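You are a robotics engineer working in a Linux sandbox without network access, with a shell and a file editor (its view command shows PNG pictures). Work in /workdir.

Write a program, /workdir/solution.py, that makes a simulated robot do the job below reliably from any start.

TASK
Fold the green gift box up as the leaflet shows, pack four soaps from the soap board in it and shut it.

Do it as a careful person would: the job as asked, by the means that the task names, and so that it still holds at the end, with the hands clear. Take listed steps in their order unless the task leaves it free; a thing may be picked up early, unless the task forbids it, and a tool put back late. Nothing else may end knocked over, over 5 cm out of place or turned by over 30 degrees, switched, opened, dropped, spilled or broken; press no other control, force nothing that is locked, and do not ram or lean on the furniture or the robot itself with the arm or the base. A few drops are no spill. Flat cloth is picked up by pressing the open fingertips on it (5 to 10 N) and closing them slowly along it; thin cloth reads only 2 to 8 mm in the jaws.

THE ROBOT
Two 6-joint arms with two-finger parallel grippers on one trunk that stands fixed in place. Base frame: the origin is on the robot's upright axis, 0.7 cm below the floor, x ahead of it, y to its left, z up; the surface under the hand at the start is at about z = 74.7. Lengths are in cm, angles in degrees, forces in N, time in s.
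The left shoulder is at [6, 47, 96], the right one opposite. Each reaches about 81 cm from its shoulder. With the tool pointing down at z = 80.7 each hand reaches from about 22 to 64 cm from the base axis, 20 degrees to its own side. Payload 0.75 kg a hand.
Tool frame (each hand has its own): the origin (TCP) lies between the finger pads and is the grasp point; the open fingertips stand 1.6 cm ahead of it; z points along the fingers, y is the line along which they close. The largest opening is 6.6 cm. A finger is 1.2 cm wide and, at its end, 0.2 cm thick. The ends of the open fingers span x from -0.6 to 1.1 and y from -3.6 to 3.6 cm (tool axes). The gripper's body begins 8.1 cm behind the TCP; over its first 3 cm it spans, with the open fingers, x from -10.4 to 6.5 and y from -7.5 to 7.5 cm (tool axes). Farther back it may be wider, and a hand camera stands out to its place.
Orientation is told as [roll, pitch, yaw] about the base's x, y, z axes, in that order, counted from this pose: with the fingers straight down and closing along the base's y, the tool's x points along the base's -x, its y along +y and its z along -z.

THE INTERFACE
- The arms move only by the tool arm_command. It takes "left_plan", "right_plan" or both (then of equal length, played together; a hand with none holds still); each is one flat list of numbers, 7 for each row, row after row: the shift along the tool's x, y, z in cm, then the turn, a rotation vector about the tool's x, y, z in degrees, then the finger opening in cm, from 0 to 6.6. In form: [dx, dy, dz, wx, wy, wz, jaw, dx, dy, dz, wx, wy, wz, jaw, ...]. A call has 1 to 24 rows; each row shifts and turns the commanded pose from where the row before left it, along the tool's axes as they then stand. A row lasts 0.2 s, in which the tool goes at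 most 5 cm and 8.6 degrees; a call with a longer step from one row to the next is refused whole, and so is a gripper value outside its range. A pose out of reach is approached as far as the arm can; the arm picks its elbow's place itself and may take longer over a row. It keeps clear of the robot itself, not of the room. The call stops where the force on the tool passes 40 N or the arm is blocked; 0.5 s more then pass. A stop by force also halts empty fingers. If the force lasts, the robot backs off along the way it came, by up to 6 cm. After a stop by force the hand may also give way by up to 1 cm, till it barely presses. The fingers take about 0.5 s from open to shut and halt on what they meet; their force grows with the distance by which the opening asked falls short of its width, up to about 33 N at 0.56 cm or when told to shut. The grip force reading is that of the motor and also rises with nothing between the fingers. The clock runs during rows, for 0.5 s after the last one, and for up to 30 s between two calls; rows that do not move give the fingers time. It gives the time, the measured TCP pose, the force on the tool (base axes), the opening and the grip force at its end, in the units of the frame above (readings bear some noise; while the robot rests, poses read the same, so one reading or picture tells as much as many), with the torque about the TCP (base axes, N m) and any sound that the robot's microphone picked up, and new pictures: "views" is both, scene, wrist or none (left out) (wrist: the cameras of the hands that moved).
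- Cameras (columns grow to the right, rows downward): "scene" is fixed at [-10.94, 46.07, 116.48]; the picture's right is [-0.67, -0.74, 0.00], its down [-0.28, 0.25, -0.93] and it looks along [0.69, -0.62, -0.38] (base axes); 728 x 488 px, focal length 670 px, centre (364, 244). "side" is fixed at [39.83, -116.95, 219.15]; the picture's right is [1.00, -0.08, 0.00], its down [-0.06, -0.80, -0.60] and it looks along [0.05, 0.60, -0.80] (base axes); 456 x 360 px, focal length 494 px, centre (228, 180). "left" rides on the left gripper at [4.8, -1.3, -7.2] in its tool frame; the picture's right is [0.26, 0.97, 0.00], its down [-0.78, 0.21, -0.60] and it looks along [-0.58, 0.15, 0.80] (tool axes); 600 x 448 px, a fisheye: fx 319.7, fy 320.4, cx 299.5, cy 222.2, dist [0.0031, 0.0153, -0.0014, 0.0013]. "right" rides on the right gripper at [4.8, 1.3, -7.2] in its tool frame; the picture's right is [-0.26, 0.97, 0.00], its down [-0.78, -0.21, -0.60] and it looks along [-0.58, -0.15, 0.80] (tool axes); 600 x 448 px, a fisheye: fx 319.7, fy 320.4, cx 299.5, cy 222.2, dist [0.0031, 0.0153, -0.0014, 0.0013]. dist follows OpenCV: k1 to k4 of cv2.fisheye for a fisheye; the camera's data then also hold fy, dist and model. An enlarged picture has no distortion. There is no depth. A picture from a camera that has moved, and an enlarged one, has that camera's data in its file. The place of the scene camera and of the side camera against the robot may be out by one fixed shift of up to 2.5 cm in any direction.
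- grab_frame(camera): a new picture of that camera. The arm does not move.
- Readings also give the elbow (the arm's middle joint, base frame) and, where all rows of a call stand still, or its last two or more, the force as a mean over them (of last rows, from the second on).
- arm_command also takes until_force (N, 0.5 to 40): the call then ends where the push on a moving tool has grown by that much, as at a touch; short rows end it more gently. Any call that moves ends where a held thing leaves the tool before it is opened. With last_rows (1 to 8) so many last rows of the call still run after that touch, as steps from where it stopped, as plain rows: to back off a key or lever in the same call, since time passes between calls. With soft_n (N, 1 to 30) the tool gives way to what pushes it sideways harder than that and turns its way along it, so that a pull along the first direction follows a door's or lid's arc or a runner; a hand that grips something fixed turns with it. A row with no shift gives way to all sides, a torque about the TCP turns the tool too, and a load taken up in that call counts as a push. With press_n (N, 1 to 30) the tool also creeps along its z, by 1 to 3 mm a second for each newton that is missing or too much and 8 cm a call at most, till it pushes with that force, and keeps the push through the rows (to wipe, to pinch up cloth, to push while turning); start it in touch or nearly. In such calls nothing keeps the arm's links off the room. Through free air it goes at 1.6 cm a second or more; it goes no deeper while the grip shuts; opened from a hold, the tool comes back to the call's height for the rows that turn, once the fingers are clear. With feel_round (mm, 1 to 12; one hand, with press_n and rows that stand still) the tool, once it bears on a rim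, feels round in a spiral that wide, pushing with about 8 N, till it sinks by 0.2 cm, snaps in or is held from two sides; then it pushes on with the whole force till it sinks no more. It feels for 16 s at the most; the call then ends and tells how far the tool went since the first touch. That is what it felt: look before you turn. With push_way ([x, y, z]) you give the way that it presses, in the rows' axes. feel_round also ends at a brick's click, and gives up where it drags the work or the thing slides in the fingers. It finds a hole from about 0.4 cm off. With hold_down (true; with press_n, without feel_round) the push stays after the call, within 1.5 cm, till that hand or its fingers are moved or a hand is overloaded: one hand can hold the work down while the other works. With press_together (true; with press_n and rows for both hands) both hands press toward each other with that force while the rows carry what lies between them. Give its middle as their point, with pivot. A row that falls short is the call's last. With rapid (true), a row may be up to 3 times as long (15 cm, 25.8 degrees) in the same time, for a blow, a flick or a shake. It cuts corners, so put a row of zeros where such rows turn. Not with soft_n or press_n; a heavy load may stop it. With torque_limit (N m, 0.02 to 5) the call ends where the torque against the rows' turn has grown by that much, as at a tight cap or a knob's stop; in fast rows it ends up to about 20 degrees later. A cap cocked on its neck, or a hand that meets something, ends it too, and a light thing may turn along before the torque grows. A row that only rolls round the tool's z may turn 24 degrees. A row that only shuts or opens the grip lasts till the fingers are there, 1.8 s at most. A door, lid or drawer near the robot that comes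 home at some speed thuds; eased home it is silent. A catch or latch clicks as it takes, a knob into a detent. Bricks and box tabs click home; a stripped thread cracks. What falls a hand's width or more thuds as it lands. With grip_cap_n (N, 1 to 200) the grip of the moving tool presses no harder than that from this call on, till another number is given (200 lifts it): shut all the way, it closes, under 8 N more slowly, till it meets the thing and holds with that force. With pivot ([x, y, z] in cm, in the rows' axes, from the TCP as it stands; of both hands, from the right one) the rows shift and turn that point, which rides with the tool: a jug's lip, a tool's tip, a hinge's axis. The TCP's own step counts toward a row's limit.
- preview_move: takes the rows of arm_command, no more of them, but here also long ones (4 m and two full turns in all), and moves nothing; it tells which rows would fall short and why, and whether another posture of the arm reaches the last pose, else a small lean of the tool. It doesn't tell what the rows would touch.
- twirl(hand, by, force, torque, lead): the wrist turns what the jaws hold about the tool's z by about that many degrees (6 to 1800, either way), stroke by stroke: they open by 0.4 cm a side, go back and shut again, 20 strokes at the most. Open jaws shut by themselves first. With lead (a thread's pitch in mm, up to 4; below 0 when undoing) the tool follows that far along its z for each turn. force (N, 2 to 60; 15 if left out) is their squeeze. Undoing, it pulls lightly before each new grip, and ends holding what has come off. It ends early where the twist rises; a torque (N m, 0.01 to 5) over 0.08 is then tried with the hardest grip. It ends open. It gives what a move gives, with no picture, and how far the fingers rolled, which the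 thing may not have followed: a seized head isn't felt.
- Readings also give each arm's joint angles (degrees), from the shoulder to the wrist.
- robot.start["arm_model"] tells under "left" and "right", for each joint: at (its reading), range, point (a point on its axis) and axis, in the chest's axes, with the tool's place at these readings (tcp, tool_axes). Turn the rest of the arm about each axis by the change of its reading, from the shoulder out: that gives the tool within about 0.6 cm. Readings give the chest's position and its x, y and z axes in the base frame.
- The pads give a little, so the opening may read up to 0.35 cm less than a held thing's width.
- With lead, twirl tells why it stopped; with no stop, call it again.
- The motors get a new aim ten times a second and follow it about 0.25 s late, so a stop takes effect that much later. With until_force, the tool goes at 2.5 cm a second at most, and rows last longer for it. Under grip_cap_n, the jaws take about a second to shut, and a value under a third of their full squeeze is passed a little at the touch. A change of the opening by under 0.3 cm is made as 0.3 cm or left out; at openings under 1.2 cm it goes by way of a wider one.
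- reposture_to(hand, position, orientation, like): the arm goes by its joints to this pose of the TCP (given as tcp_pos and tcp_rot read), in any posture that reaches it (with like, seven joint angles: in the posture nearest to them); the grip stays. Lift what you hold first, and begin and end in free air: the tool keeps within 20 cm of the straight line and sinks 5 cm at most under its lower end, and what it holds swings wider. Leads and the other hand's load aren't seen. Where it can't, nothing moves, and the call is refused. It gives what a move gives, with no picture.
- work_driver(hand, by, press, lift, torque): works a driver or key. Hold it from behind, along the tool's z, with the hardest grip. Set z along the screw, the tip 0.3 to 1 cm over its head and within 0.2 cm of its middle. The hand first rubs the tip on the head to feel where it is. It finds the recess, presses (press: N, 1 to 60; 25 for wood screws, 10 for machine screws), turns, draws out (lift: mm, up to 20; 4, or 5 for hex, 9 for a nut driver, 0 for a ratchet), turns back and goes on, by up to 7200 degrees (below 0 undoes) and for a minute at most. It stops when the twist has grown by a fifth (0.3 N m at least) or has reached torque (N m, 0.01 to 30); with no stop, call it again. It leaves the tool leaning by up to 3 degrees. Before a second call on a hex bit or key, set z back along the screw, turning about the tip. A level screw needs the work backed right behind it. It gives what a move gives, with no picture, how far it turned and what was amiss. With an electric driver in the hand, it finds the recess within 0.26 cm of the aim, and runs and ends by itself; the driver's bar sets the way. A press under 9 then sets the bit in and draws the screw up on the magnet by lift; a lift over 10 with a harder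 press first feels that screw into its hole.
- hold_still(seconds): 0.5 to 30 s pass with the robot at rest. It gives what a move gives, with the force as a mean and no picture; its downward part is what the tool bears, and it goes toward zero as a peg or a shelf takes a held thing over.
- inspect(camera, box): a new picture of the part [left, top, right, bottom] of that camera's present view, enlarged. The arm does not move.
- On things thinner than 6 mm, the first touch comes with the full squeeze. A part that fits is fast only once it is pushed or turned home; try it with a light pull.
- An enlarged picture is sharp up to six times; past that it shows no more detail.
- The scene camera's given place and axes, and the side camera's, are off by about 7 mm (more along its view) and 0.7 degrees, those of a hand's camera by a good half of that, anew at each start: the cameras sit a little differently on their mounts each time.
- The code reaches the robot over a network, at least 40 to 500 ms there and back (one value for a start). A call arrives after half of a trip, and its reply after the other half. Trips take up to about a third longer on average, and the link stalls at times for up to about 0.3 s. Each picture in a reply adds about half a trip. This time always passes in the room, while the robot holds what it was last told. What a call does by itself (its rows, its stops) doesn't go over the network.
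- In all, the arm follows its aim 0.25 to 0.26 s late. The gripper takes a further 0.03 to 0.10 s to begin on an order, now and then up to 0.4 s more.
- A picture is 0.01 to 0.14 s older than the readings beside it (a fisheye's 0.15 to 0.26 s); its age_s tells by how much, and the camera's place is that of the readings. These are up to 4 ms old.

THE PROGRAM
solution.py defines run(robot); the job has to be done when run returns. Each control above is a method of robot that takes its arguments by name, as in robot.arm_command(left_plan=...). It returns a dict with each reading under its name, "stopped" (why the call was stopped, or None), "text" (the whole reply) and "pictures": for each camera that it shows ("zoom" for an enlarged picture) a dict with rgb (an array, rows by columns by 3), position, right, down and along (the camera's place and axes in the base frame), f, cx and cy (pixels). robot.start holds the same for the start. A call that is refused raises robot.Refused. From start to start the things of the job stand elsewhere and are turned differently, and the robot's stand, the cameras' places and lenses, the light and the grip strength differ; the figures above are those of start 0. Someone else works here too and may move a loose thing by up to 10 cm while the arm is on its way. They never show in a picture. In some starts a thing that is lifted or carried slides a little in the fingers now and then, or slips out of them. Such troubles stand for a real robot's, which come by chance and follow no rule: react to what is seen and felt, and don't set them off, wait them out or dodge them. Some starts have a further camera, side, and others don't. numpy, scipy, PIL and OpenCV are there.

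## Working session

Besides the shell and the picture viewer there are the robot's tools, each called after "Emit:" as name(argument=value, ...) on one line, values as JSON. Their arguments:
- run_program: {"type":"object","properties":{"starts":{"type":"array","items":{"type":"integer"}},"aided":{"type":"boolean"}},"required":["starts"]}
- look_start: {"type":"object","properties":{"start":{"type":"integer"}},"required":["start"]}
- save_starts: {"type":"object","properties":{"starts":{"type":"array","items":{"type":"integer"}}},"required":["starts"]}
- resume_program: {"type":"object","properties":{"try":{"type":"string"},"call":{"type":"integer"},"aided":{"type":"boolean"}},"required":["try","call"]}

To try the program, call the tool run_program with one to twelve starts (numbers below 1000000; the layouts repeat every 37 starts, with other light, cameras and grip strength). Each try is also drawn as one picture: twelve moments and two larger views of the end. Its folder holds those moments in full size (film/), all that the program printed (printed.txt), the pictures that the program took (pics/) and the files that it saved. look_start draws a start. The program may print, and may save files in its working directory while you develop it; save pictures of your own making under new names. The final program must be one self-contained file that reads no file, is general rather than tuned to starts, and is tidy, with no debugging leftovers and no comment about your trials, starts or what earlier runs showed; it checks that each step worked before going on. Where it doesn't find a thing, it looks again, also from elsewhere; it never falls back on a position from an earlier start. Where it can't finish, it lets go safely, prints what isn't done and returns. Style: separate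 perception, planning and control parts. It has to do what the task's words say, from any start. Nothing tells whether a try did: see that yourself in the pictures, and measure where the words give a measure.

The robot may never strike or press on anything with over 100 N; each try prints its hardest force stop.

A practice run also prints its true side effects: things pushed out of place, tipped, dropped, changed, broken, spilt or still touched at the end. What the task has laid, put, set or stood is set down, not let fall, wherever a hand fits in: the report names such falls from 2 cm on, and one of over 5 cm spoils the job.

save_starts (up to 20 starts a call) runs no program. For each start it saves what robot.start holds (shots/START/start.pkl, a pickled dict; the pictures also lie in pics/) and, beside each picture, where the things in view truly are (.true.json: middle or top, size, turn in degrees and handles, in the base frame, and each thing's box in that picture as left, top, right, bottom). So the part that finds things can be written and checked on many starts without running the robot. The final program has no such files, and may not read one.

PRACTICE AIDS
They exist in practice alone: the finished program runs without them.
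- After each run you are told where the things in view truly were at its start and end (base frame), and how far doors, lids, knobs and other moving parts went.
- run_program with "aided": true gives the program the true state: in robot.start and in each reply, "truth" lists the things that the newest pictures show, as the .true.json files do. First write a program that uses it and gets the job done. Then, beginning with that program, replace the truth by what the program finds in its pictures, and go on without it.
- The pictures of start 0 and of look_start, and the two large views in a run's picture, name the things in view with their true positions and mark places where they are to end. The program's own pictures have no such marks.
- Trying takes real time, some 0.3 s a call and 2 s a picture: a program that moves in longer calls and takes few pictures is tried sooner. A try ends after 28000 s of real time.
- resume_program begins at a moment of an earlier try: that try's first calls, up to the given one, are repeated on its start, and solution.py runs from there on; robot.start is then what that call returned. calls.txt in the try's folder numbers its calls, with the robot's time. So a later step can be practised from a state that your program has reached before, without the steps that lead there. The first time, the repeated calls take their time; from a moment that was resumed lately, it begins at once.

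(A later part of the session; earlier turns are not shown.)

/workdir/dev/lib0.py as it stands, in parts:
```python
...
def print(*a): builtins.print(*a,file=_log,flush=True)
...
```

View /workdir/pics/m.png

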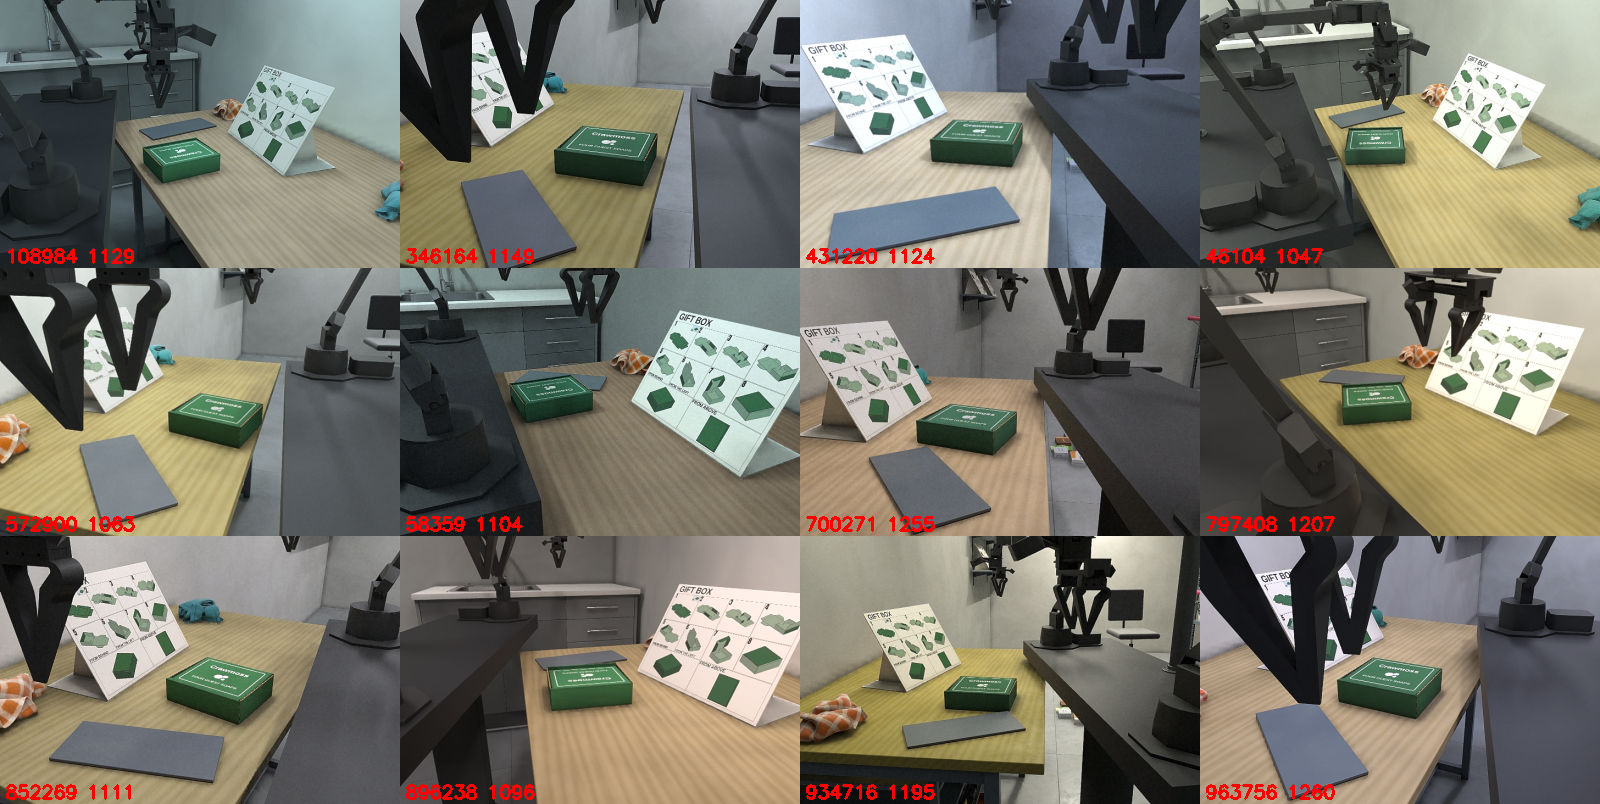

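```bash
cd /workdir && for s in 700271 934716 58359 797408; do ls runs/108_start$s/pics | grep png | sort -n | tail -6 | tr '\n' ' '; echo; done; ls runs/108_start700271
```

```text
1244_left.png 1248_right.png 1251_right.png 1253_right.png 1255_scene.png 1256_side.png 
1183_left.png 1188_right.png 1191_right.png 1193_right.png 1195_scene.png 1196_side.png 
1091_left.png 1096_right.png 1099_right.png 1102_right.png 1104_scene.png 1105_side.png 
1193_left.png 1198_right.png 1201_right.png 1205_right.png 1207_scene.png 1208_side.png 
calls.txt
film
film.png
pics
printed.txt
solution.py
```

View /workdir/runs/108_start700271/film.png

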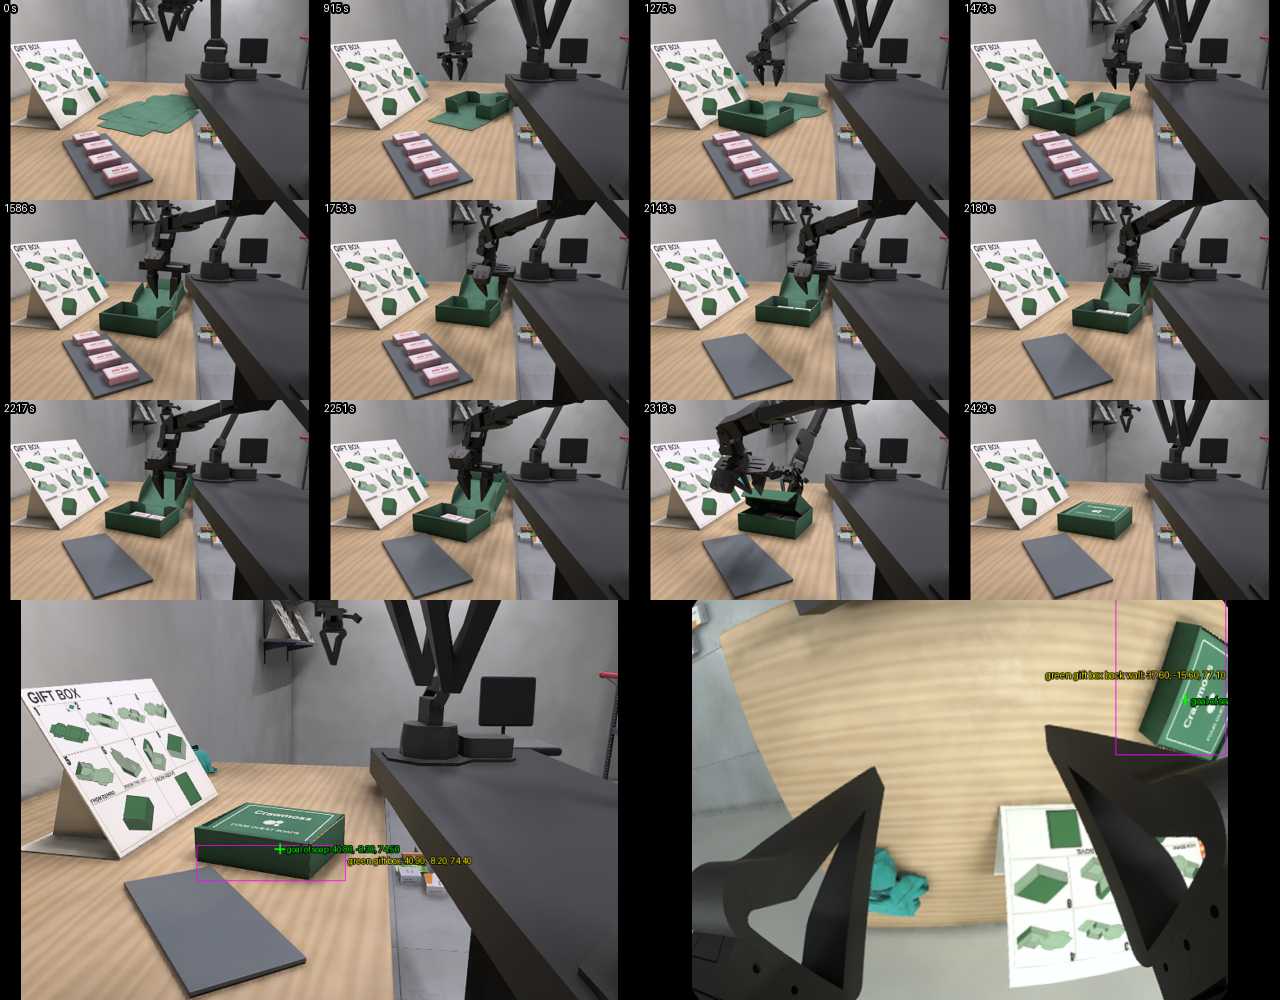

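```bash
cd /workdir && cat > dev/ends2.py <<'E'
import glob,sys,cv2,numpy as np
ims=[]
num=lambda f:int(f.split('/')[-1].split('_')[0])
for d in sorted(glob.glob('/workdir/runs/%s_*'%sys.argv[1])):
    f=sorted(glob.glob(d+'/pics/*%s.png'%sys.argv[2]),key=num)
    k=int(sys.argv[3])
    im=cv2.resize(cv2.imread(f[k]),(450,336),interpolation=cv2.INTER_AREA)
    im=(255*(im/255.)**0.7).astype('uint8')
    cv2.putText(im,d.split('start')[-1]+' '+f[k].split('/')[-1][:4],(5,330),0,.6,(0,0,255),2);ims.append(im)
while len(ims)%4: ims.append(0*ims[0])
cv2.imwrite('/workdir/pics/m.png',np.vstack([np.hstack(ims[i:i+4]) for i in range(0,len(ims),4)]))
E
python3 dev/ends2.py 108 left -1
python3 - <<'E'
import cv2,glob,numpy as np
num=lambda f:int(f.split('/')[-1].split('_')[0])
f=sorted(glob.glob('/workdir/runs/108_start700271/pics/*.png'),key=num)[-9:]
print(f)
ims=[cv2.resize(cv2.imread(x),(600,448)) for x in f]
ims=[(255*(im/255.)**0.7).astype('uint8') for im in ims]
cv2.imwrite('/workdir/pics/m2.png',np.vstack([np.hstack(ims[i:i+3]) for i in range(0,9,3)]))
E
```

```text
['/workdir/runs/108_start700271/pics/1229_left.png', '/workdir/runs/108_start700271/pics/1239_left.png', '/workdir/runs/108_start700271/pics/1241_left.png', '/workdir/runs/108_start700271/pics/1244_left.png', '/workdir/runs/108_start700271/pics/1248_right.png', '/workdir/runs/108_start700271/pics/1251_right.png', '/workdir/runs/108_start700271/pics/1253_right.png', '/workdir/runs/108_start700271/pics/1255_scene.png', '/workdir/runs/108_start700271/pics/1256_side.png']
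```

View /workdir/pics/m.png

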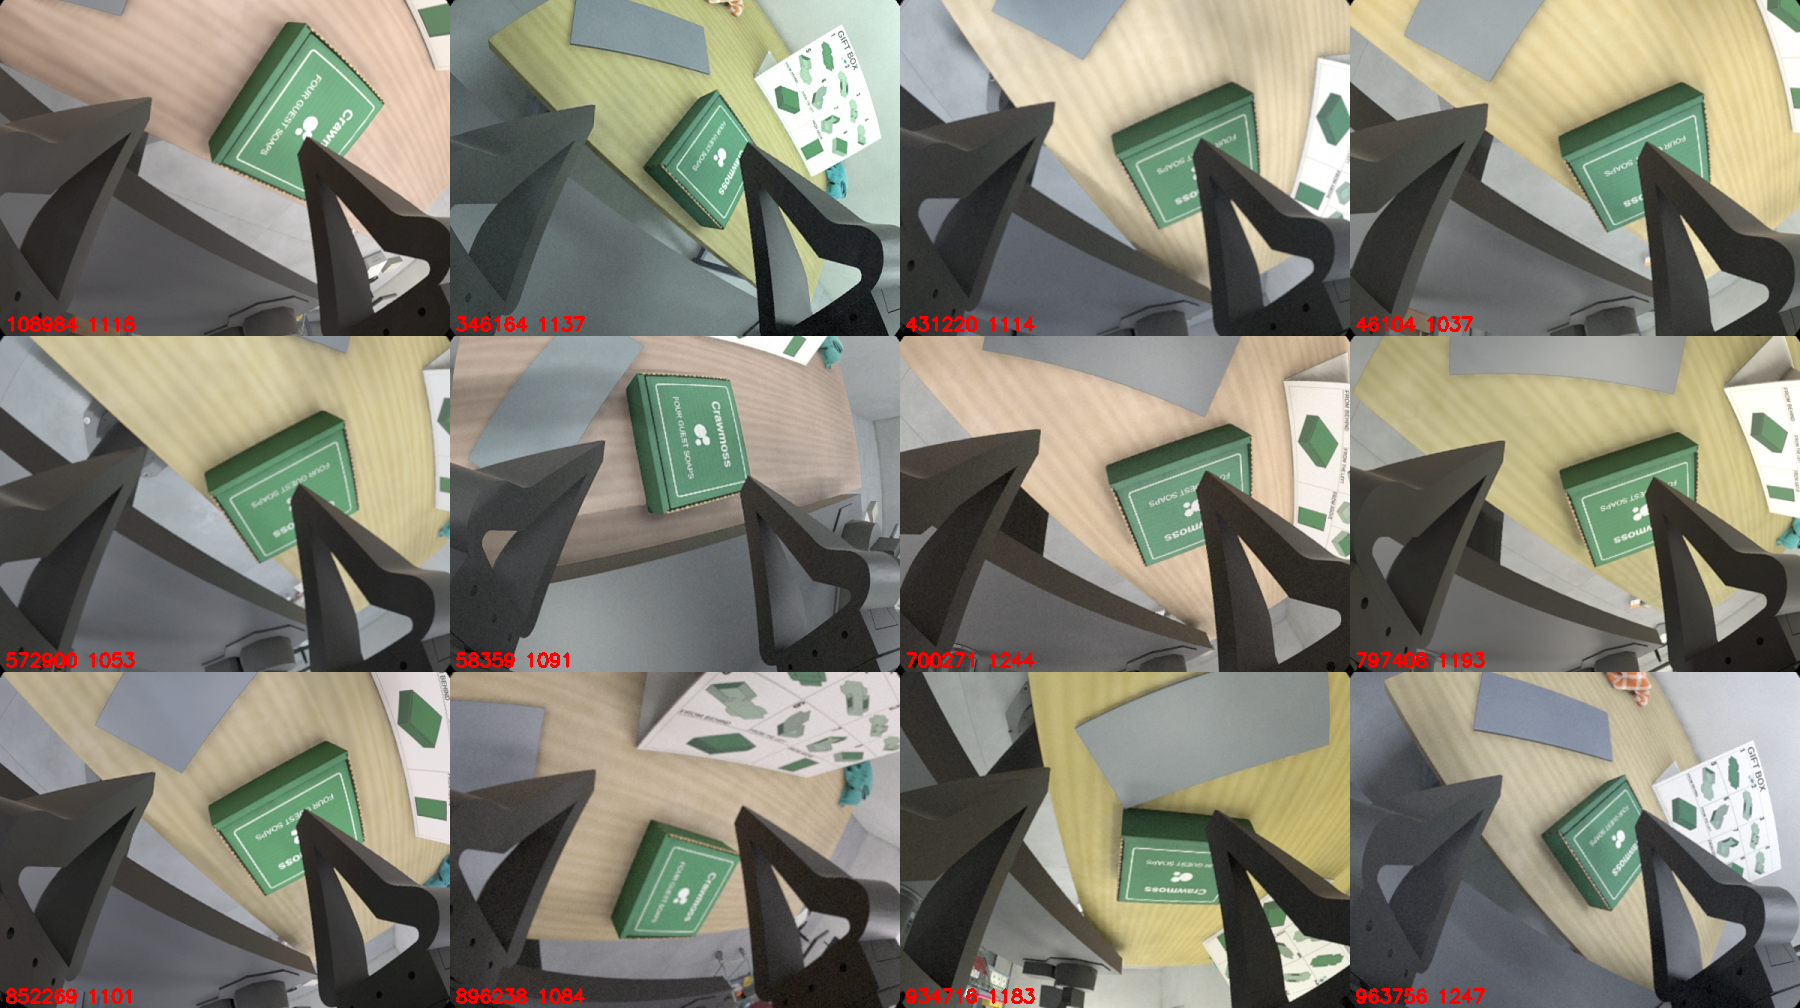

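View /workdir/pics/m2.png

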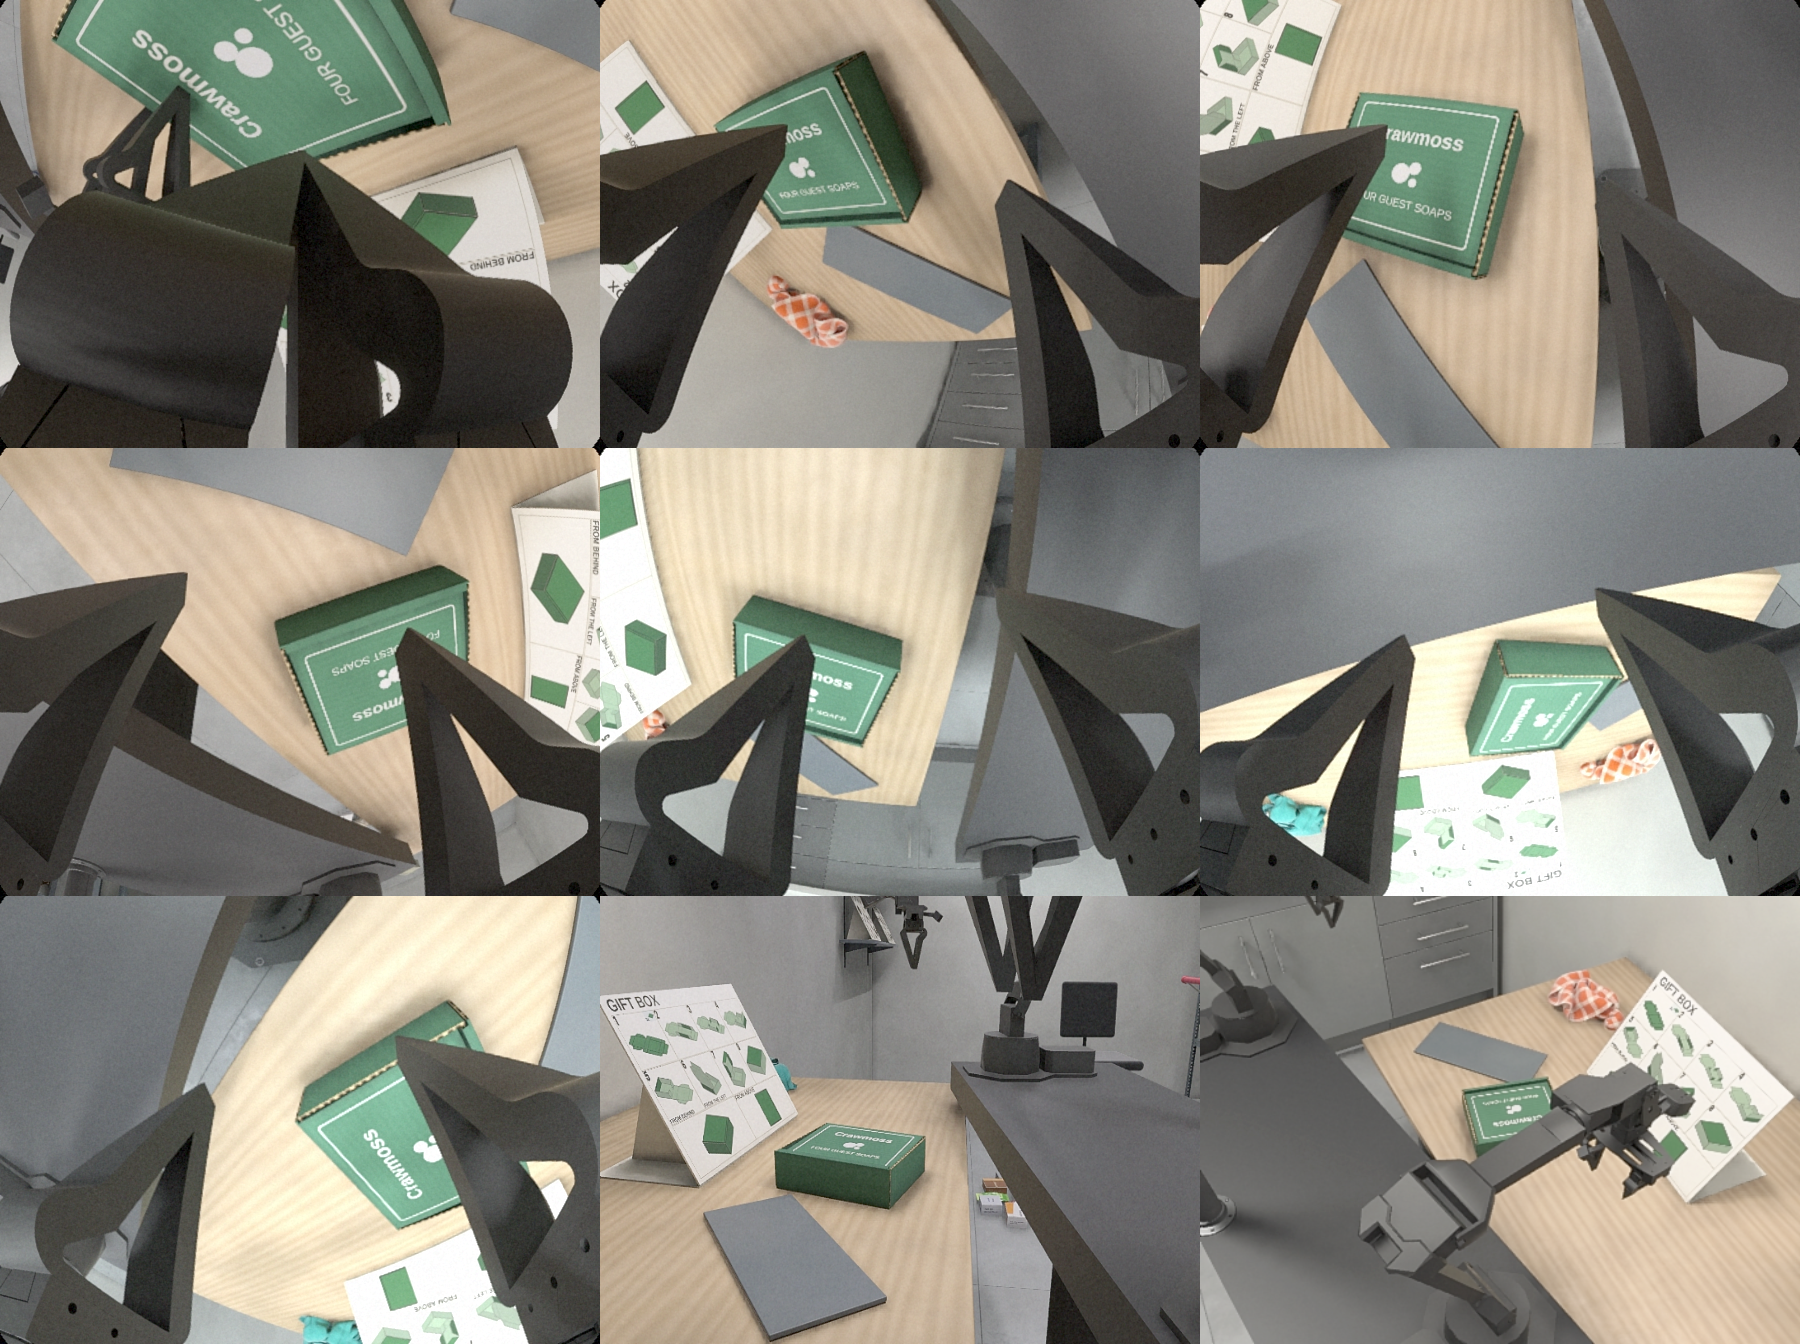

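```bash
cd /workdir && head -3 runs/108_start572900/calls.txt | cut -c1-250; echo; for d in runs/108_*; do echo "== $d"; grep -i -E "stop|thud|slip|left the|blocked|refus" $d/calls.txt | cut -c1-220 | head -8; done
cat > dev/ends3.py <<'E'
import glob,sys,cv2,numpy as np
ims=[]
num=lambda f:int(f.split('/')[-1].split('_')[0])
for d in sorted(glob.glob('/workdir/runs/%s_*'%sys.argv[1])):
    f=sorted(glob.glob(d+'/pics/*left.png')+glob.glob(d+'/pics/*right.png'),key=num)[-26:]
    def pink(x):
        im=cv2.imread(x).astype(float)
        g=((im[...,1]>1.2*im[...,2])&(im[...,1]>1.03*im[...,0])).astype('uint8')
        n,lab,st,_=cv2.connectedComponentsWithStats(cv2.morphologyEx(g,cv2.MORPH_OPEN,np.ones((3,3))))
        if n<2: return 0
        k=1+st[1:,4].argmax(); h=np.zeros_like(g); cv2.fillConvexPoly(h,cv2.convexHull(np.argwhere(lab==k)[:,::-1].astype('int32')),1)
        m=((im[...,2]>im[...,1])&(im[...,0]>0.9*im[...,1])&(im[...,2]>120)&(h>0)).astype('uint8')
        return cv2.morphologyEx(m,cv2.MORPH_OPEN,np.ones((5,5))).sum()
    s=np.array([pink(x) for x in f]); ok=np.flatnonzero(s>max(2500,0.4*s.max())); k=ok[-1] if len(ok) else s.argmax()
    im=cv2.resize(cv2.imread(f[k]),(450,336),interpolation=cv2.INTER_AREA)
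    cv2.putText(im,d.split('start')[-1]+' '+f[k].split('/')[-1][:4],(5,330),0,.6,(0,0,255),2);ims.append(im)
while len(ims)%4: ims.append(0*ims[0])
cv2.imwrite('/workdir/pics/m.png',np.vstack([np.hstack(ims[i:i+4]) for i in range(0,len(ims),4)]))
E
timeout 300 python3 dev/ends3.py 108
```

```text
1 2.8 s arm_command
2 6.1 s arm_command
3 7.9 s arm_command

== runs/108_start108984
== runs/108_start346164
== runs/108_start431220
== runs/108_start46104
== runs/108_start572900
== runs/108_start58359
== runs/108_start700271
== runs/108_start797408
== runs/108_start852269
== runs/108_start896238
== runs/108_start934716
== runs/108_start963756
```

View /workdir/pics/m.png

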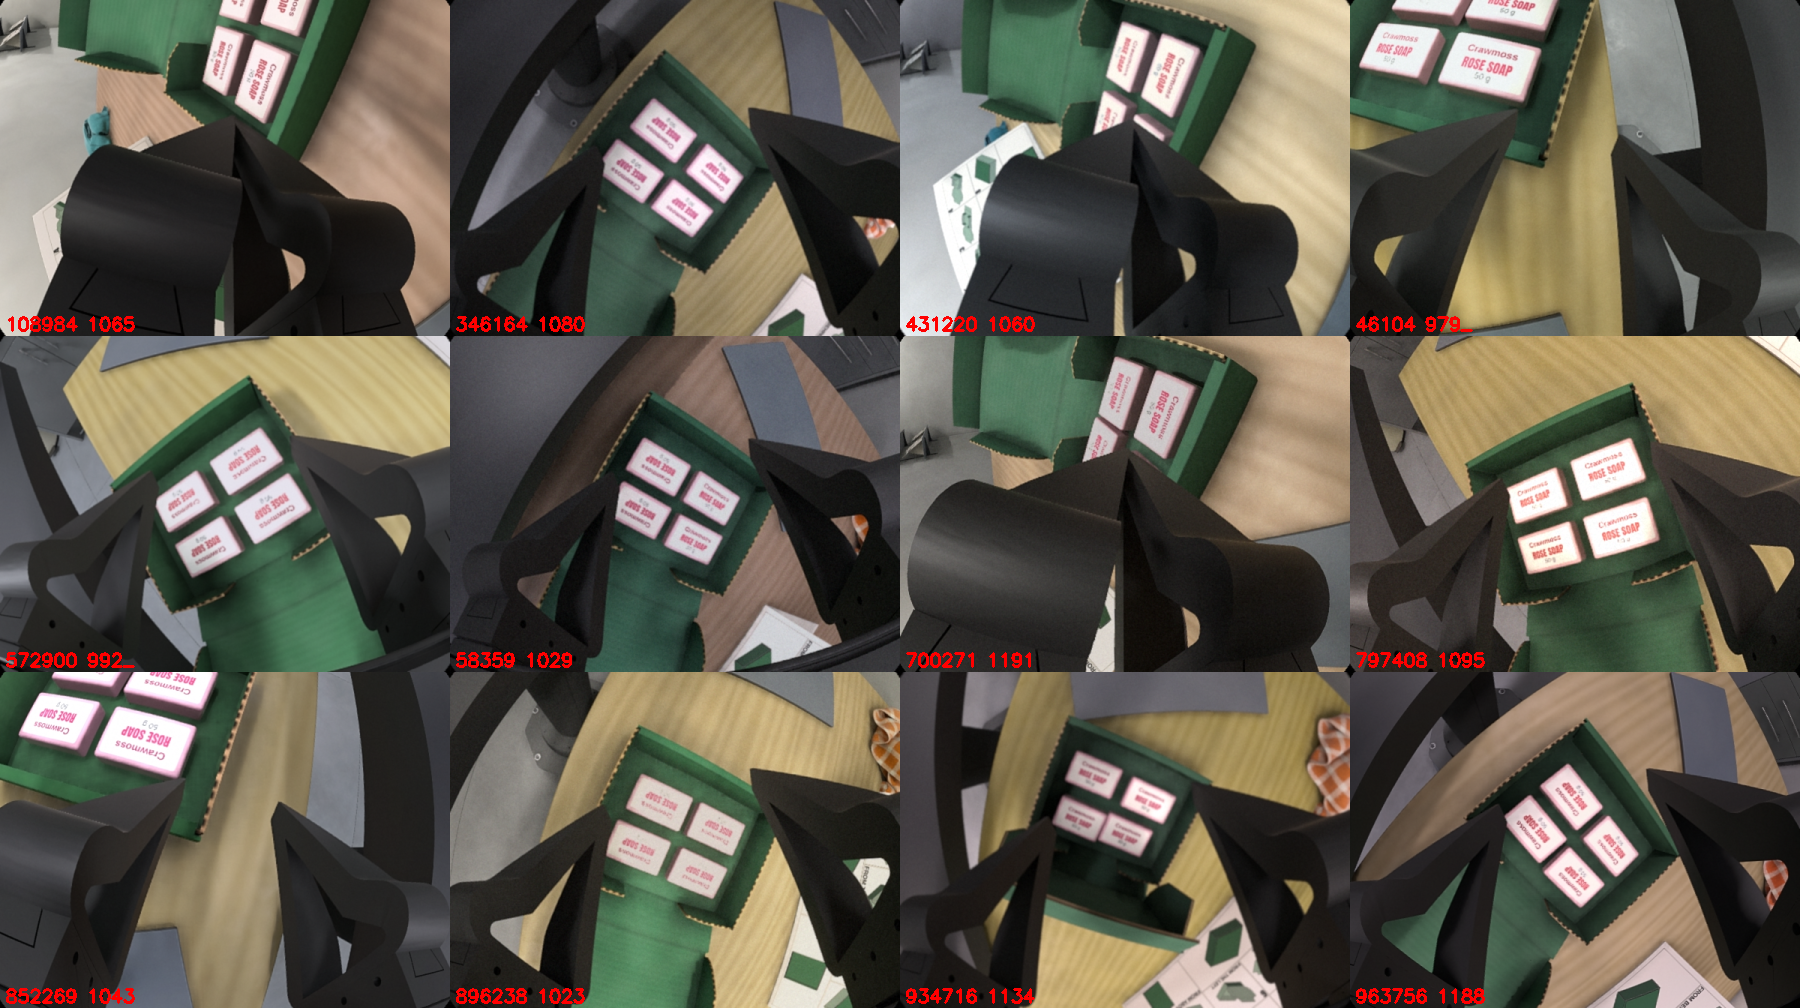

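```bash
cd /workdir && python3 - <<'E'
import cv2,glob,numpy as np
num=lambda f:int(f.split('/')[-1].split('_')[0])
f=[x for x in sorted(glob.glob('/workdir/runs/108_start700271/pics/*.png'),key=num) if num(x)<1191][-8:]
ims=[cv2.resize(cv2.imread(x),(400,300)) for x in f]
cv2.imwrite('/workdir/pics/m2.png',np.vstack([np.hstack(ims[i:i+4]) for i in range(0,8,4)]))
E
cmp solution.py runs/108_start700271/solution.py && echo "same as tried"
grep -n -E "^(import|from) " solution.py
grep -n -i -E "open\(|imread|imwrite|pickle|np\.load|np\.save|truth|print\(|debug|todo|trial|start [0-9]|layout|run [0-9]" solution.py
grep -n -E "^# " solution.py | head -40; python3 -m pyflakes solution.py 2>&1 | head; tail -32 solution.py
```

```text
same as tried
1:import re
2:from collections import deque, namedtuple
3:from contextlib import suppress
4:from itertools import product
6:import cv2
7:import numpy as np
8:from scipy import ndimage
9:from scipy.spatial import ConvexHull
10:from scipy.spatial.transform import Rotation
2472:        print(f"Could not {steps[0][0]}: {reason}. Not done: {', '.join(dict.fromkeys(step[0] for step in steps))}.")
12:# ======================================================================================
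13:# Geometry (cm and degrees; a pose is a 4 x 4 matrix)
14:# ======================================================================================
186:# ======================================================================================
187:# The gift box: panels and creases, as they lie in the flat blank
188:# ======================================================================================
189:# The box's frame is in the middle of its floor: x runs along the front wall, y towards it.
315:# ======================================================================================
316:# Perception: cameras
317:# ======================================================================================
433:# ======================================================================================
434:# Perception: the box
435:# ======================================================================================
689:# ======================================================================================
690:# Perception: the table and what stands on it
691:# ======================================================================================
783:# ======================================================================================
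784:# Perception: the soaps
785:# ======================================================================================
888:# ======================================================================================
889:# Planning: room for the hands
890:# ======================================================================================
1032:# ======================================================================================
1033:# Planning: strokes (each gives the phases of one hand's motion, in the box's frame)
1034:# ======================================================================================
1321:# ======================================================================================
1322:# Planning: which strokes, where the box has to lie for them, and the ways in between
1323:# ======================================================================================
1591:# ======================================================================================
1592:# Planning: the ways in which each step can be done
1593:# ======================================================================================
1698:# ======================================================================================
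1699:# Control: the arms
1700:# ======================================================================================
1937:# ======================================================================================
1938:# Control: looking, getting about and bringing the box within reach
1939:# ======================================================================================
2160:# ======================================================================================
2161:# The job
2162:# ======================================================================================
python3.13: No module named pyflakes
        finally:
            for crease, least in (("back", 25), ("lid", 9), ("flap", 20)):
                cell.expect(crease, 88, least, 93)
        cell.let_go()
        cell.look_around()

    def shut_lid(self):
        def press_home(press):
            release = self.hold(press)
            self.driver.wait(15)
            self.cell.finish(press.hand, release)
            self.cell.expect("lid", 88, 50, 93)
            self.cell.look_around()

        def closure():
            return self.folds["back"] + self.folds["lid"]

        self.achieve(lambda: closure() > 160, lid_plans, self.tuck_lid, 5)
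        self.achieve(lambda: closure() > 168, closing_plans, press_home, 3)


def run(robot):
    job = Job(robot)
    steps = job.steps()
    try:
        while steps:
            steps[0][1](*steps[0][2:])
            steps.pop(0)
    except (GiveUp, Upset, robot.Refused) as reason:
        print(f"Could not {steps[0][0]}: {reason}. Not done: {', '.join(dict.fromkeys(step[0] for step in steps))}.")
    if job.cell.planner:
        job.cell.let_go()
```

View /workdir/pics/m2.png

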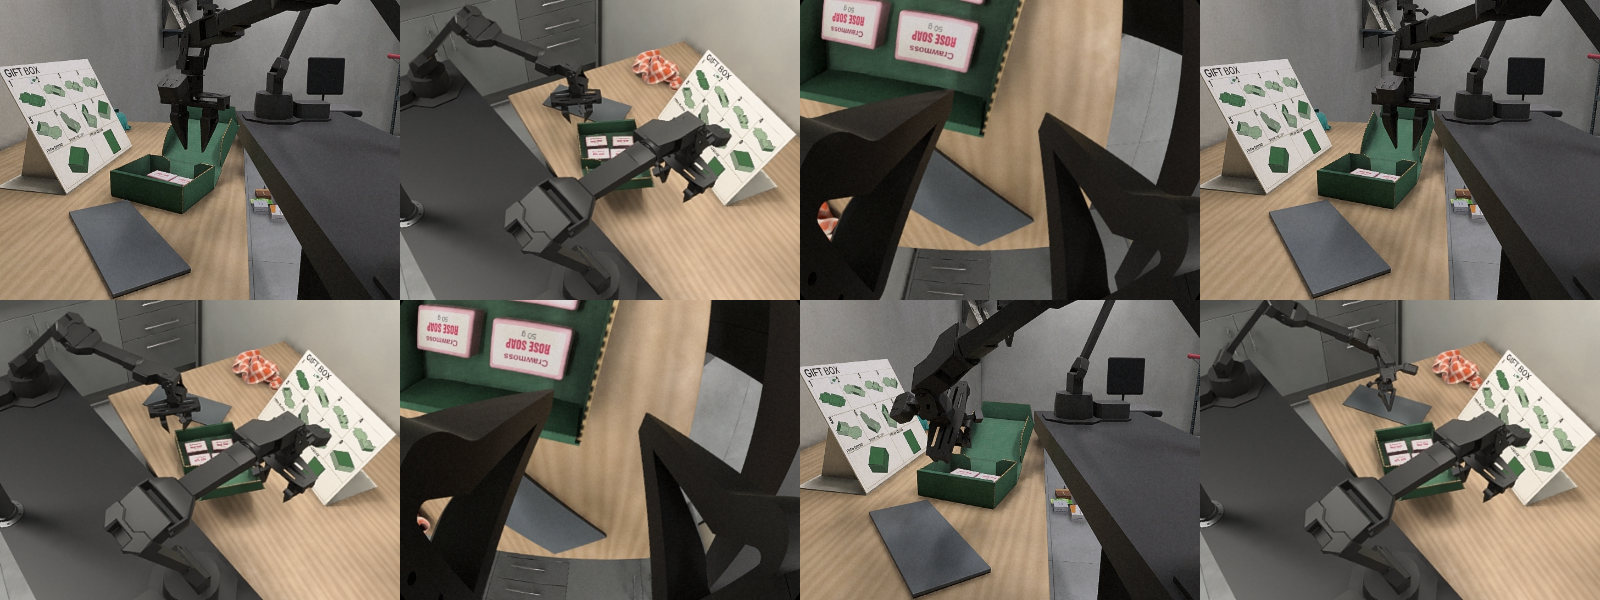

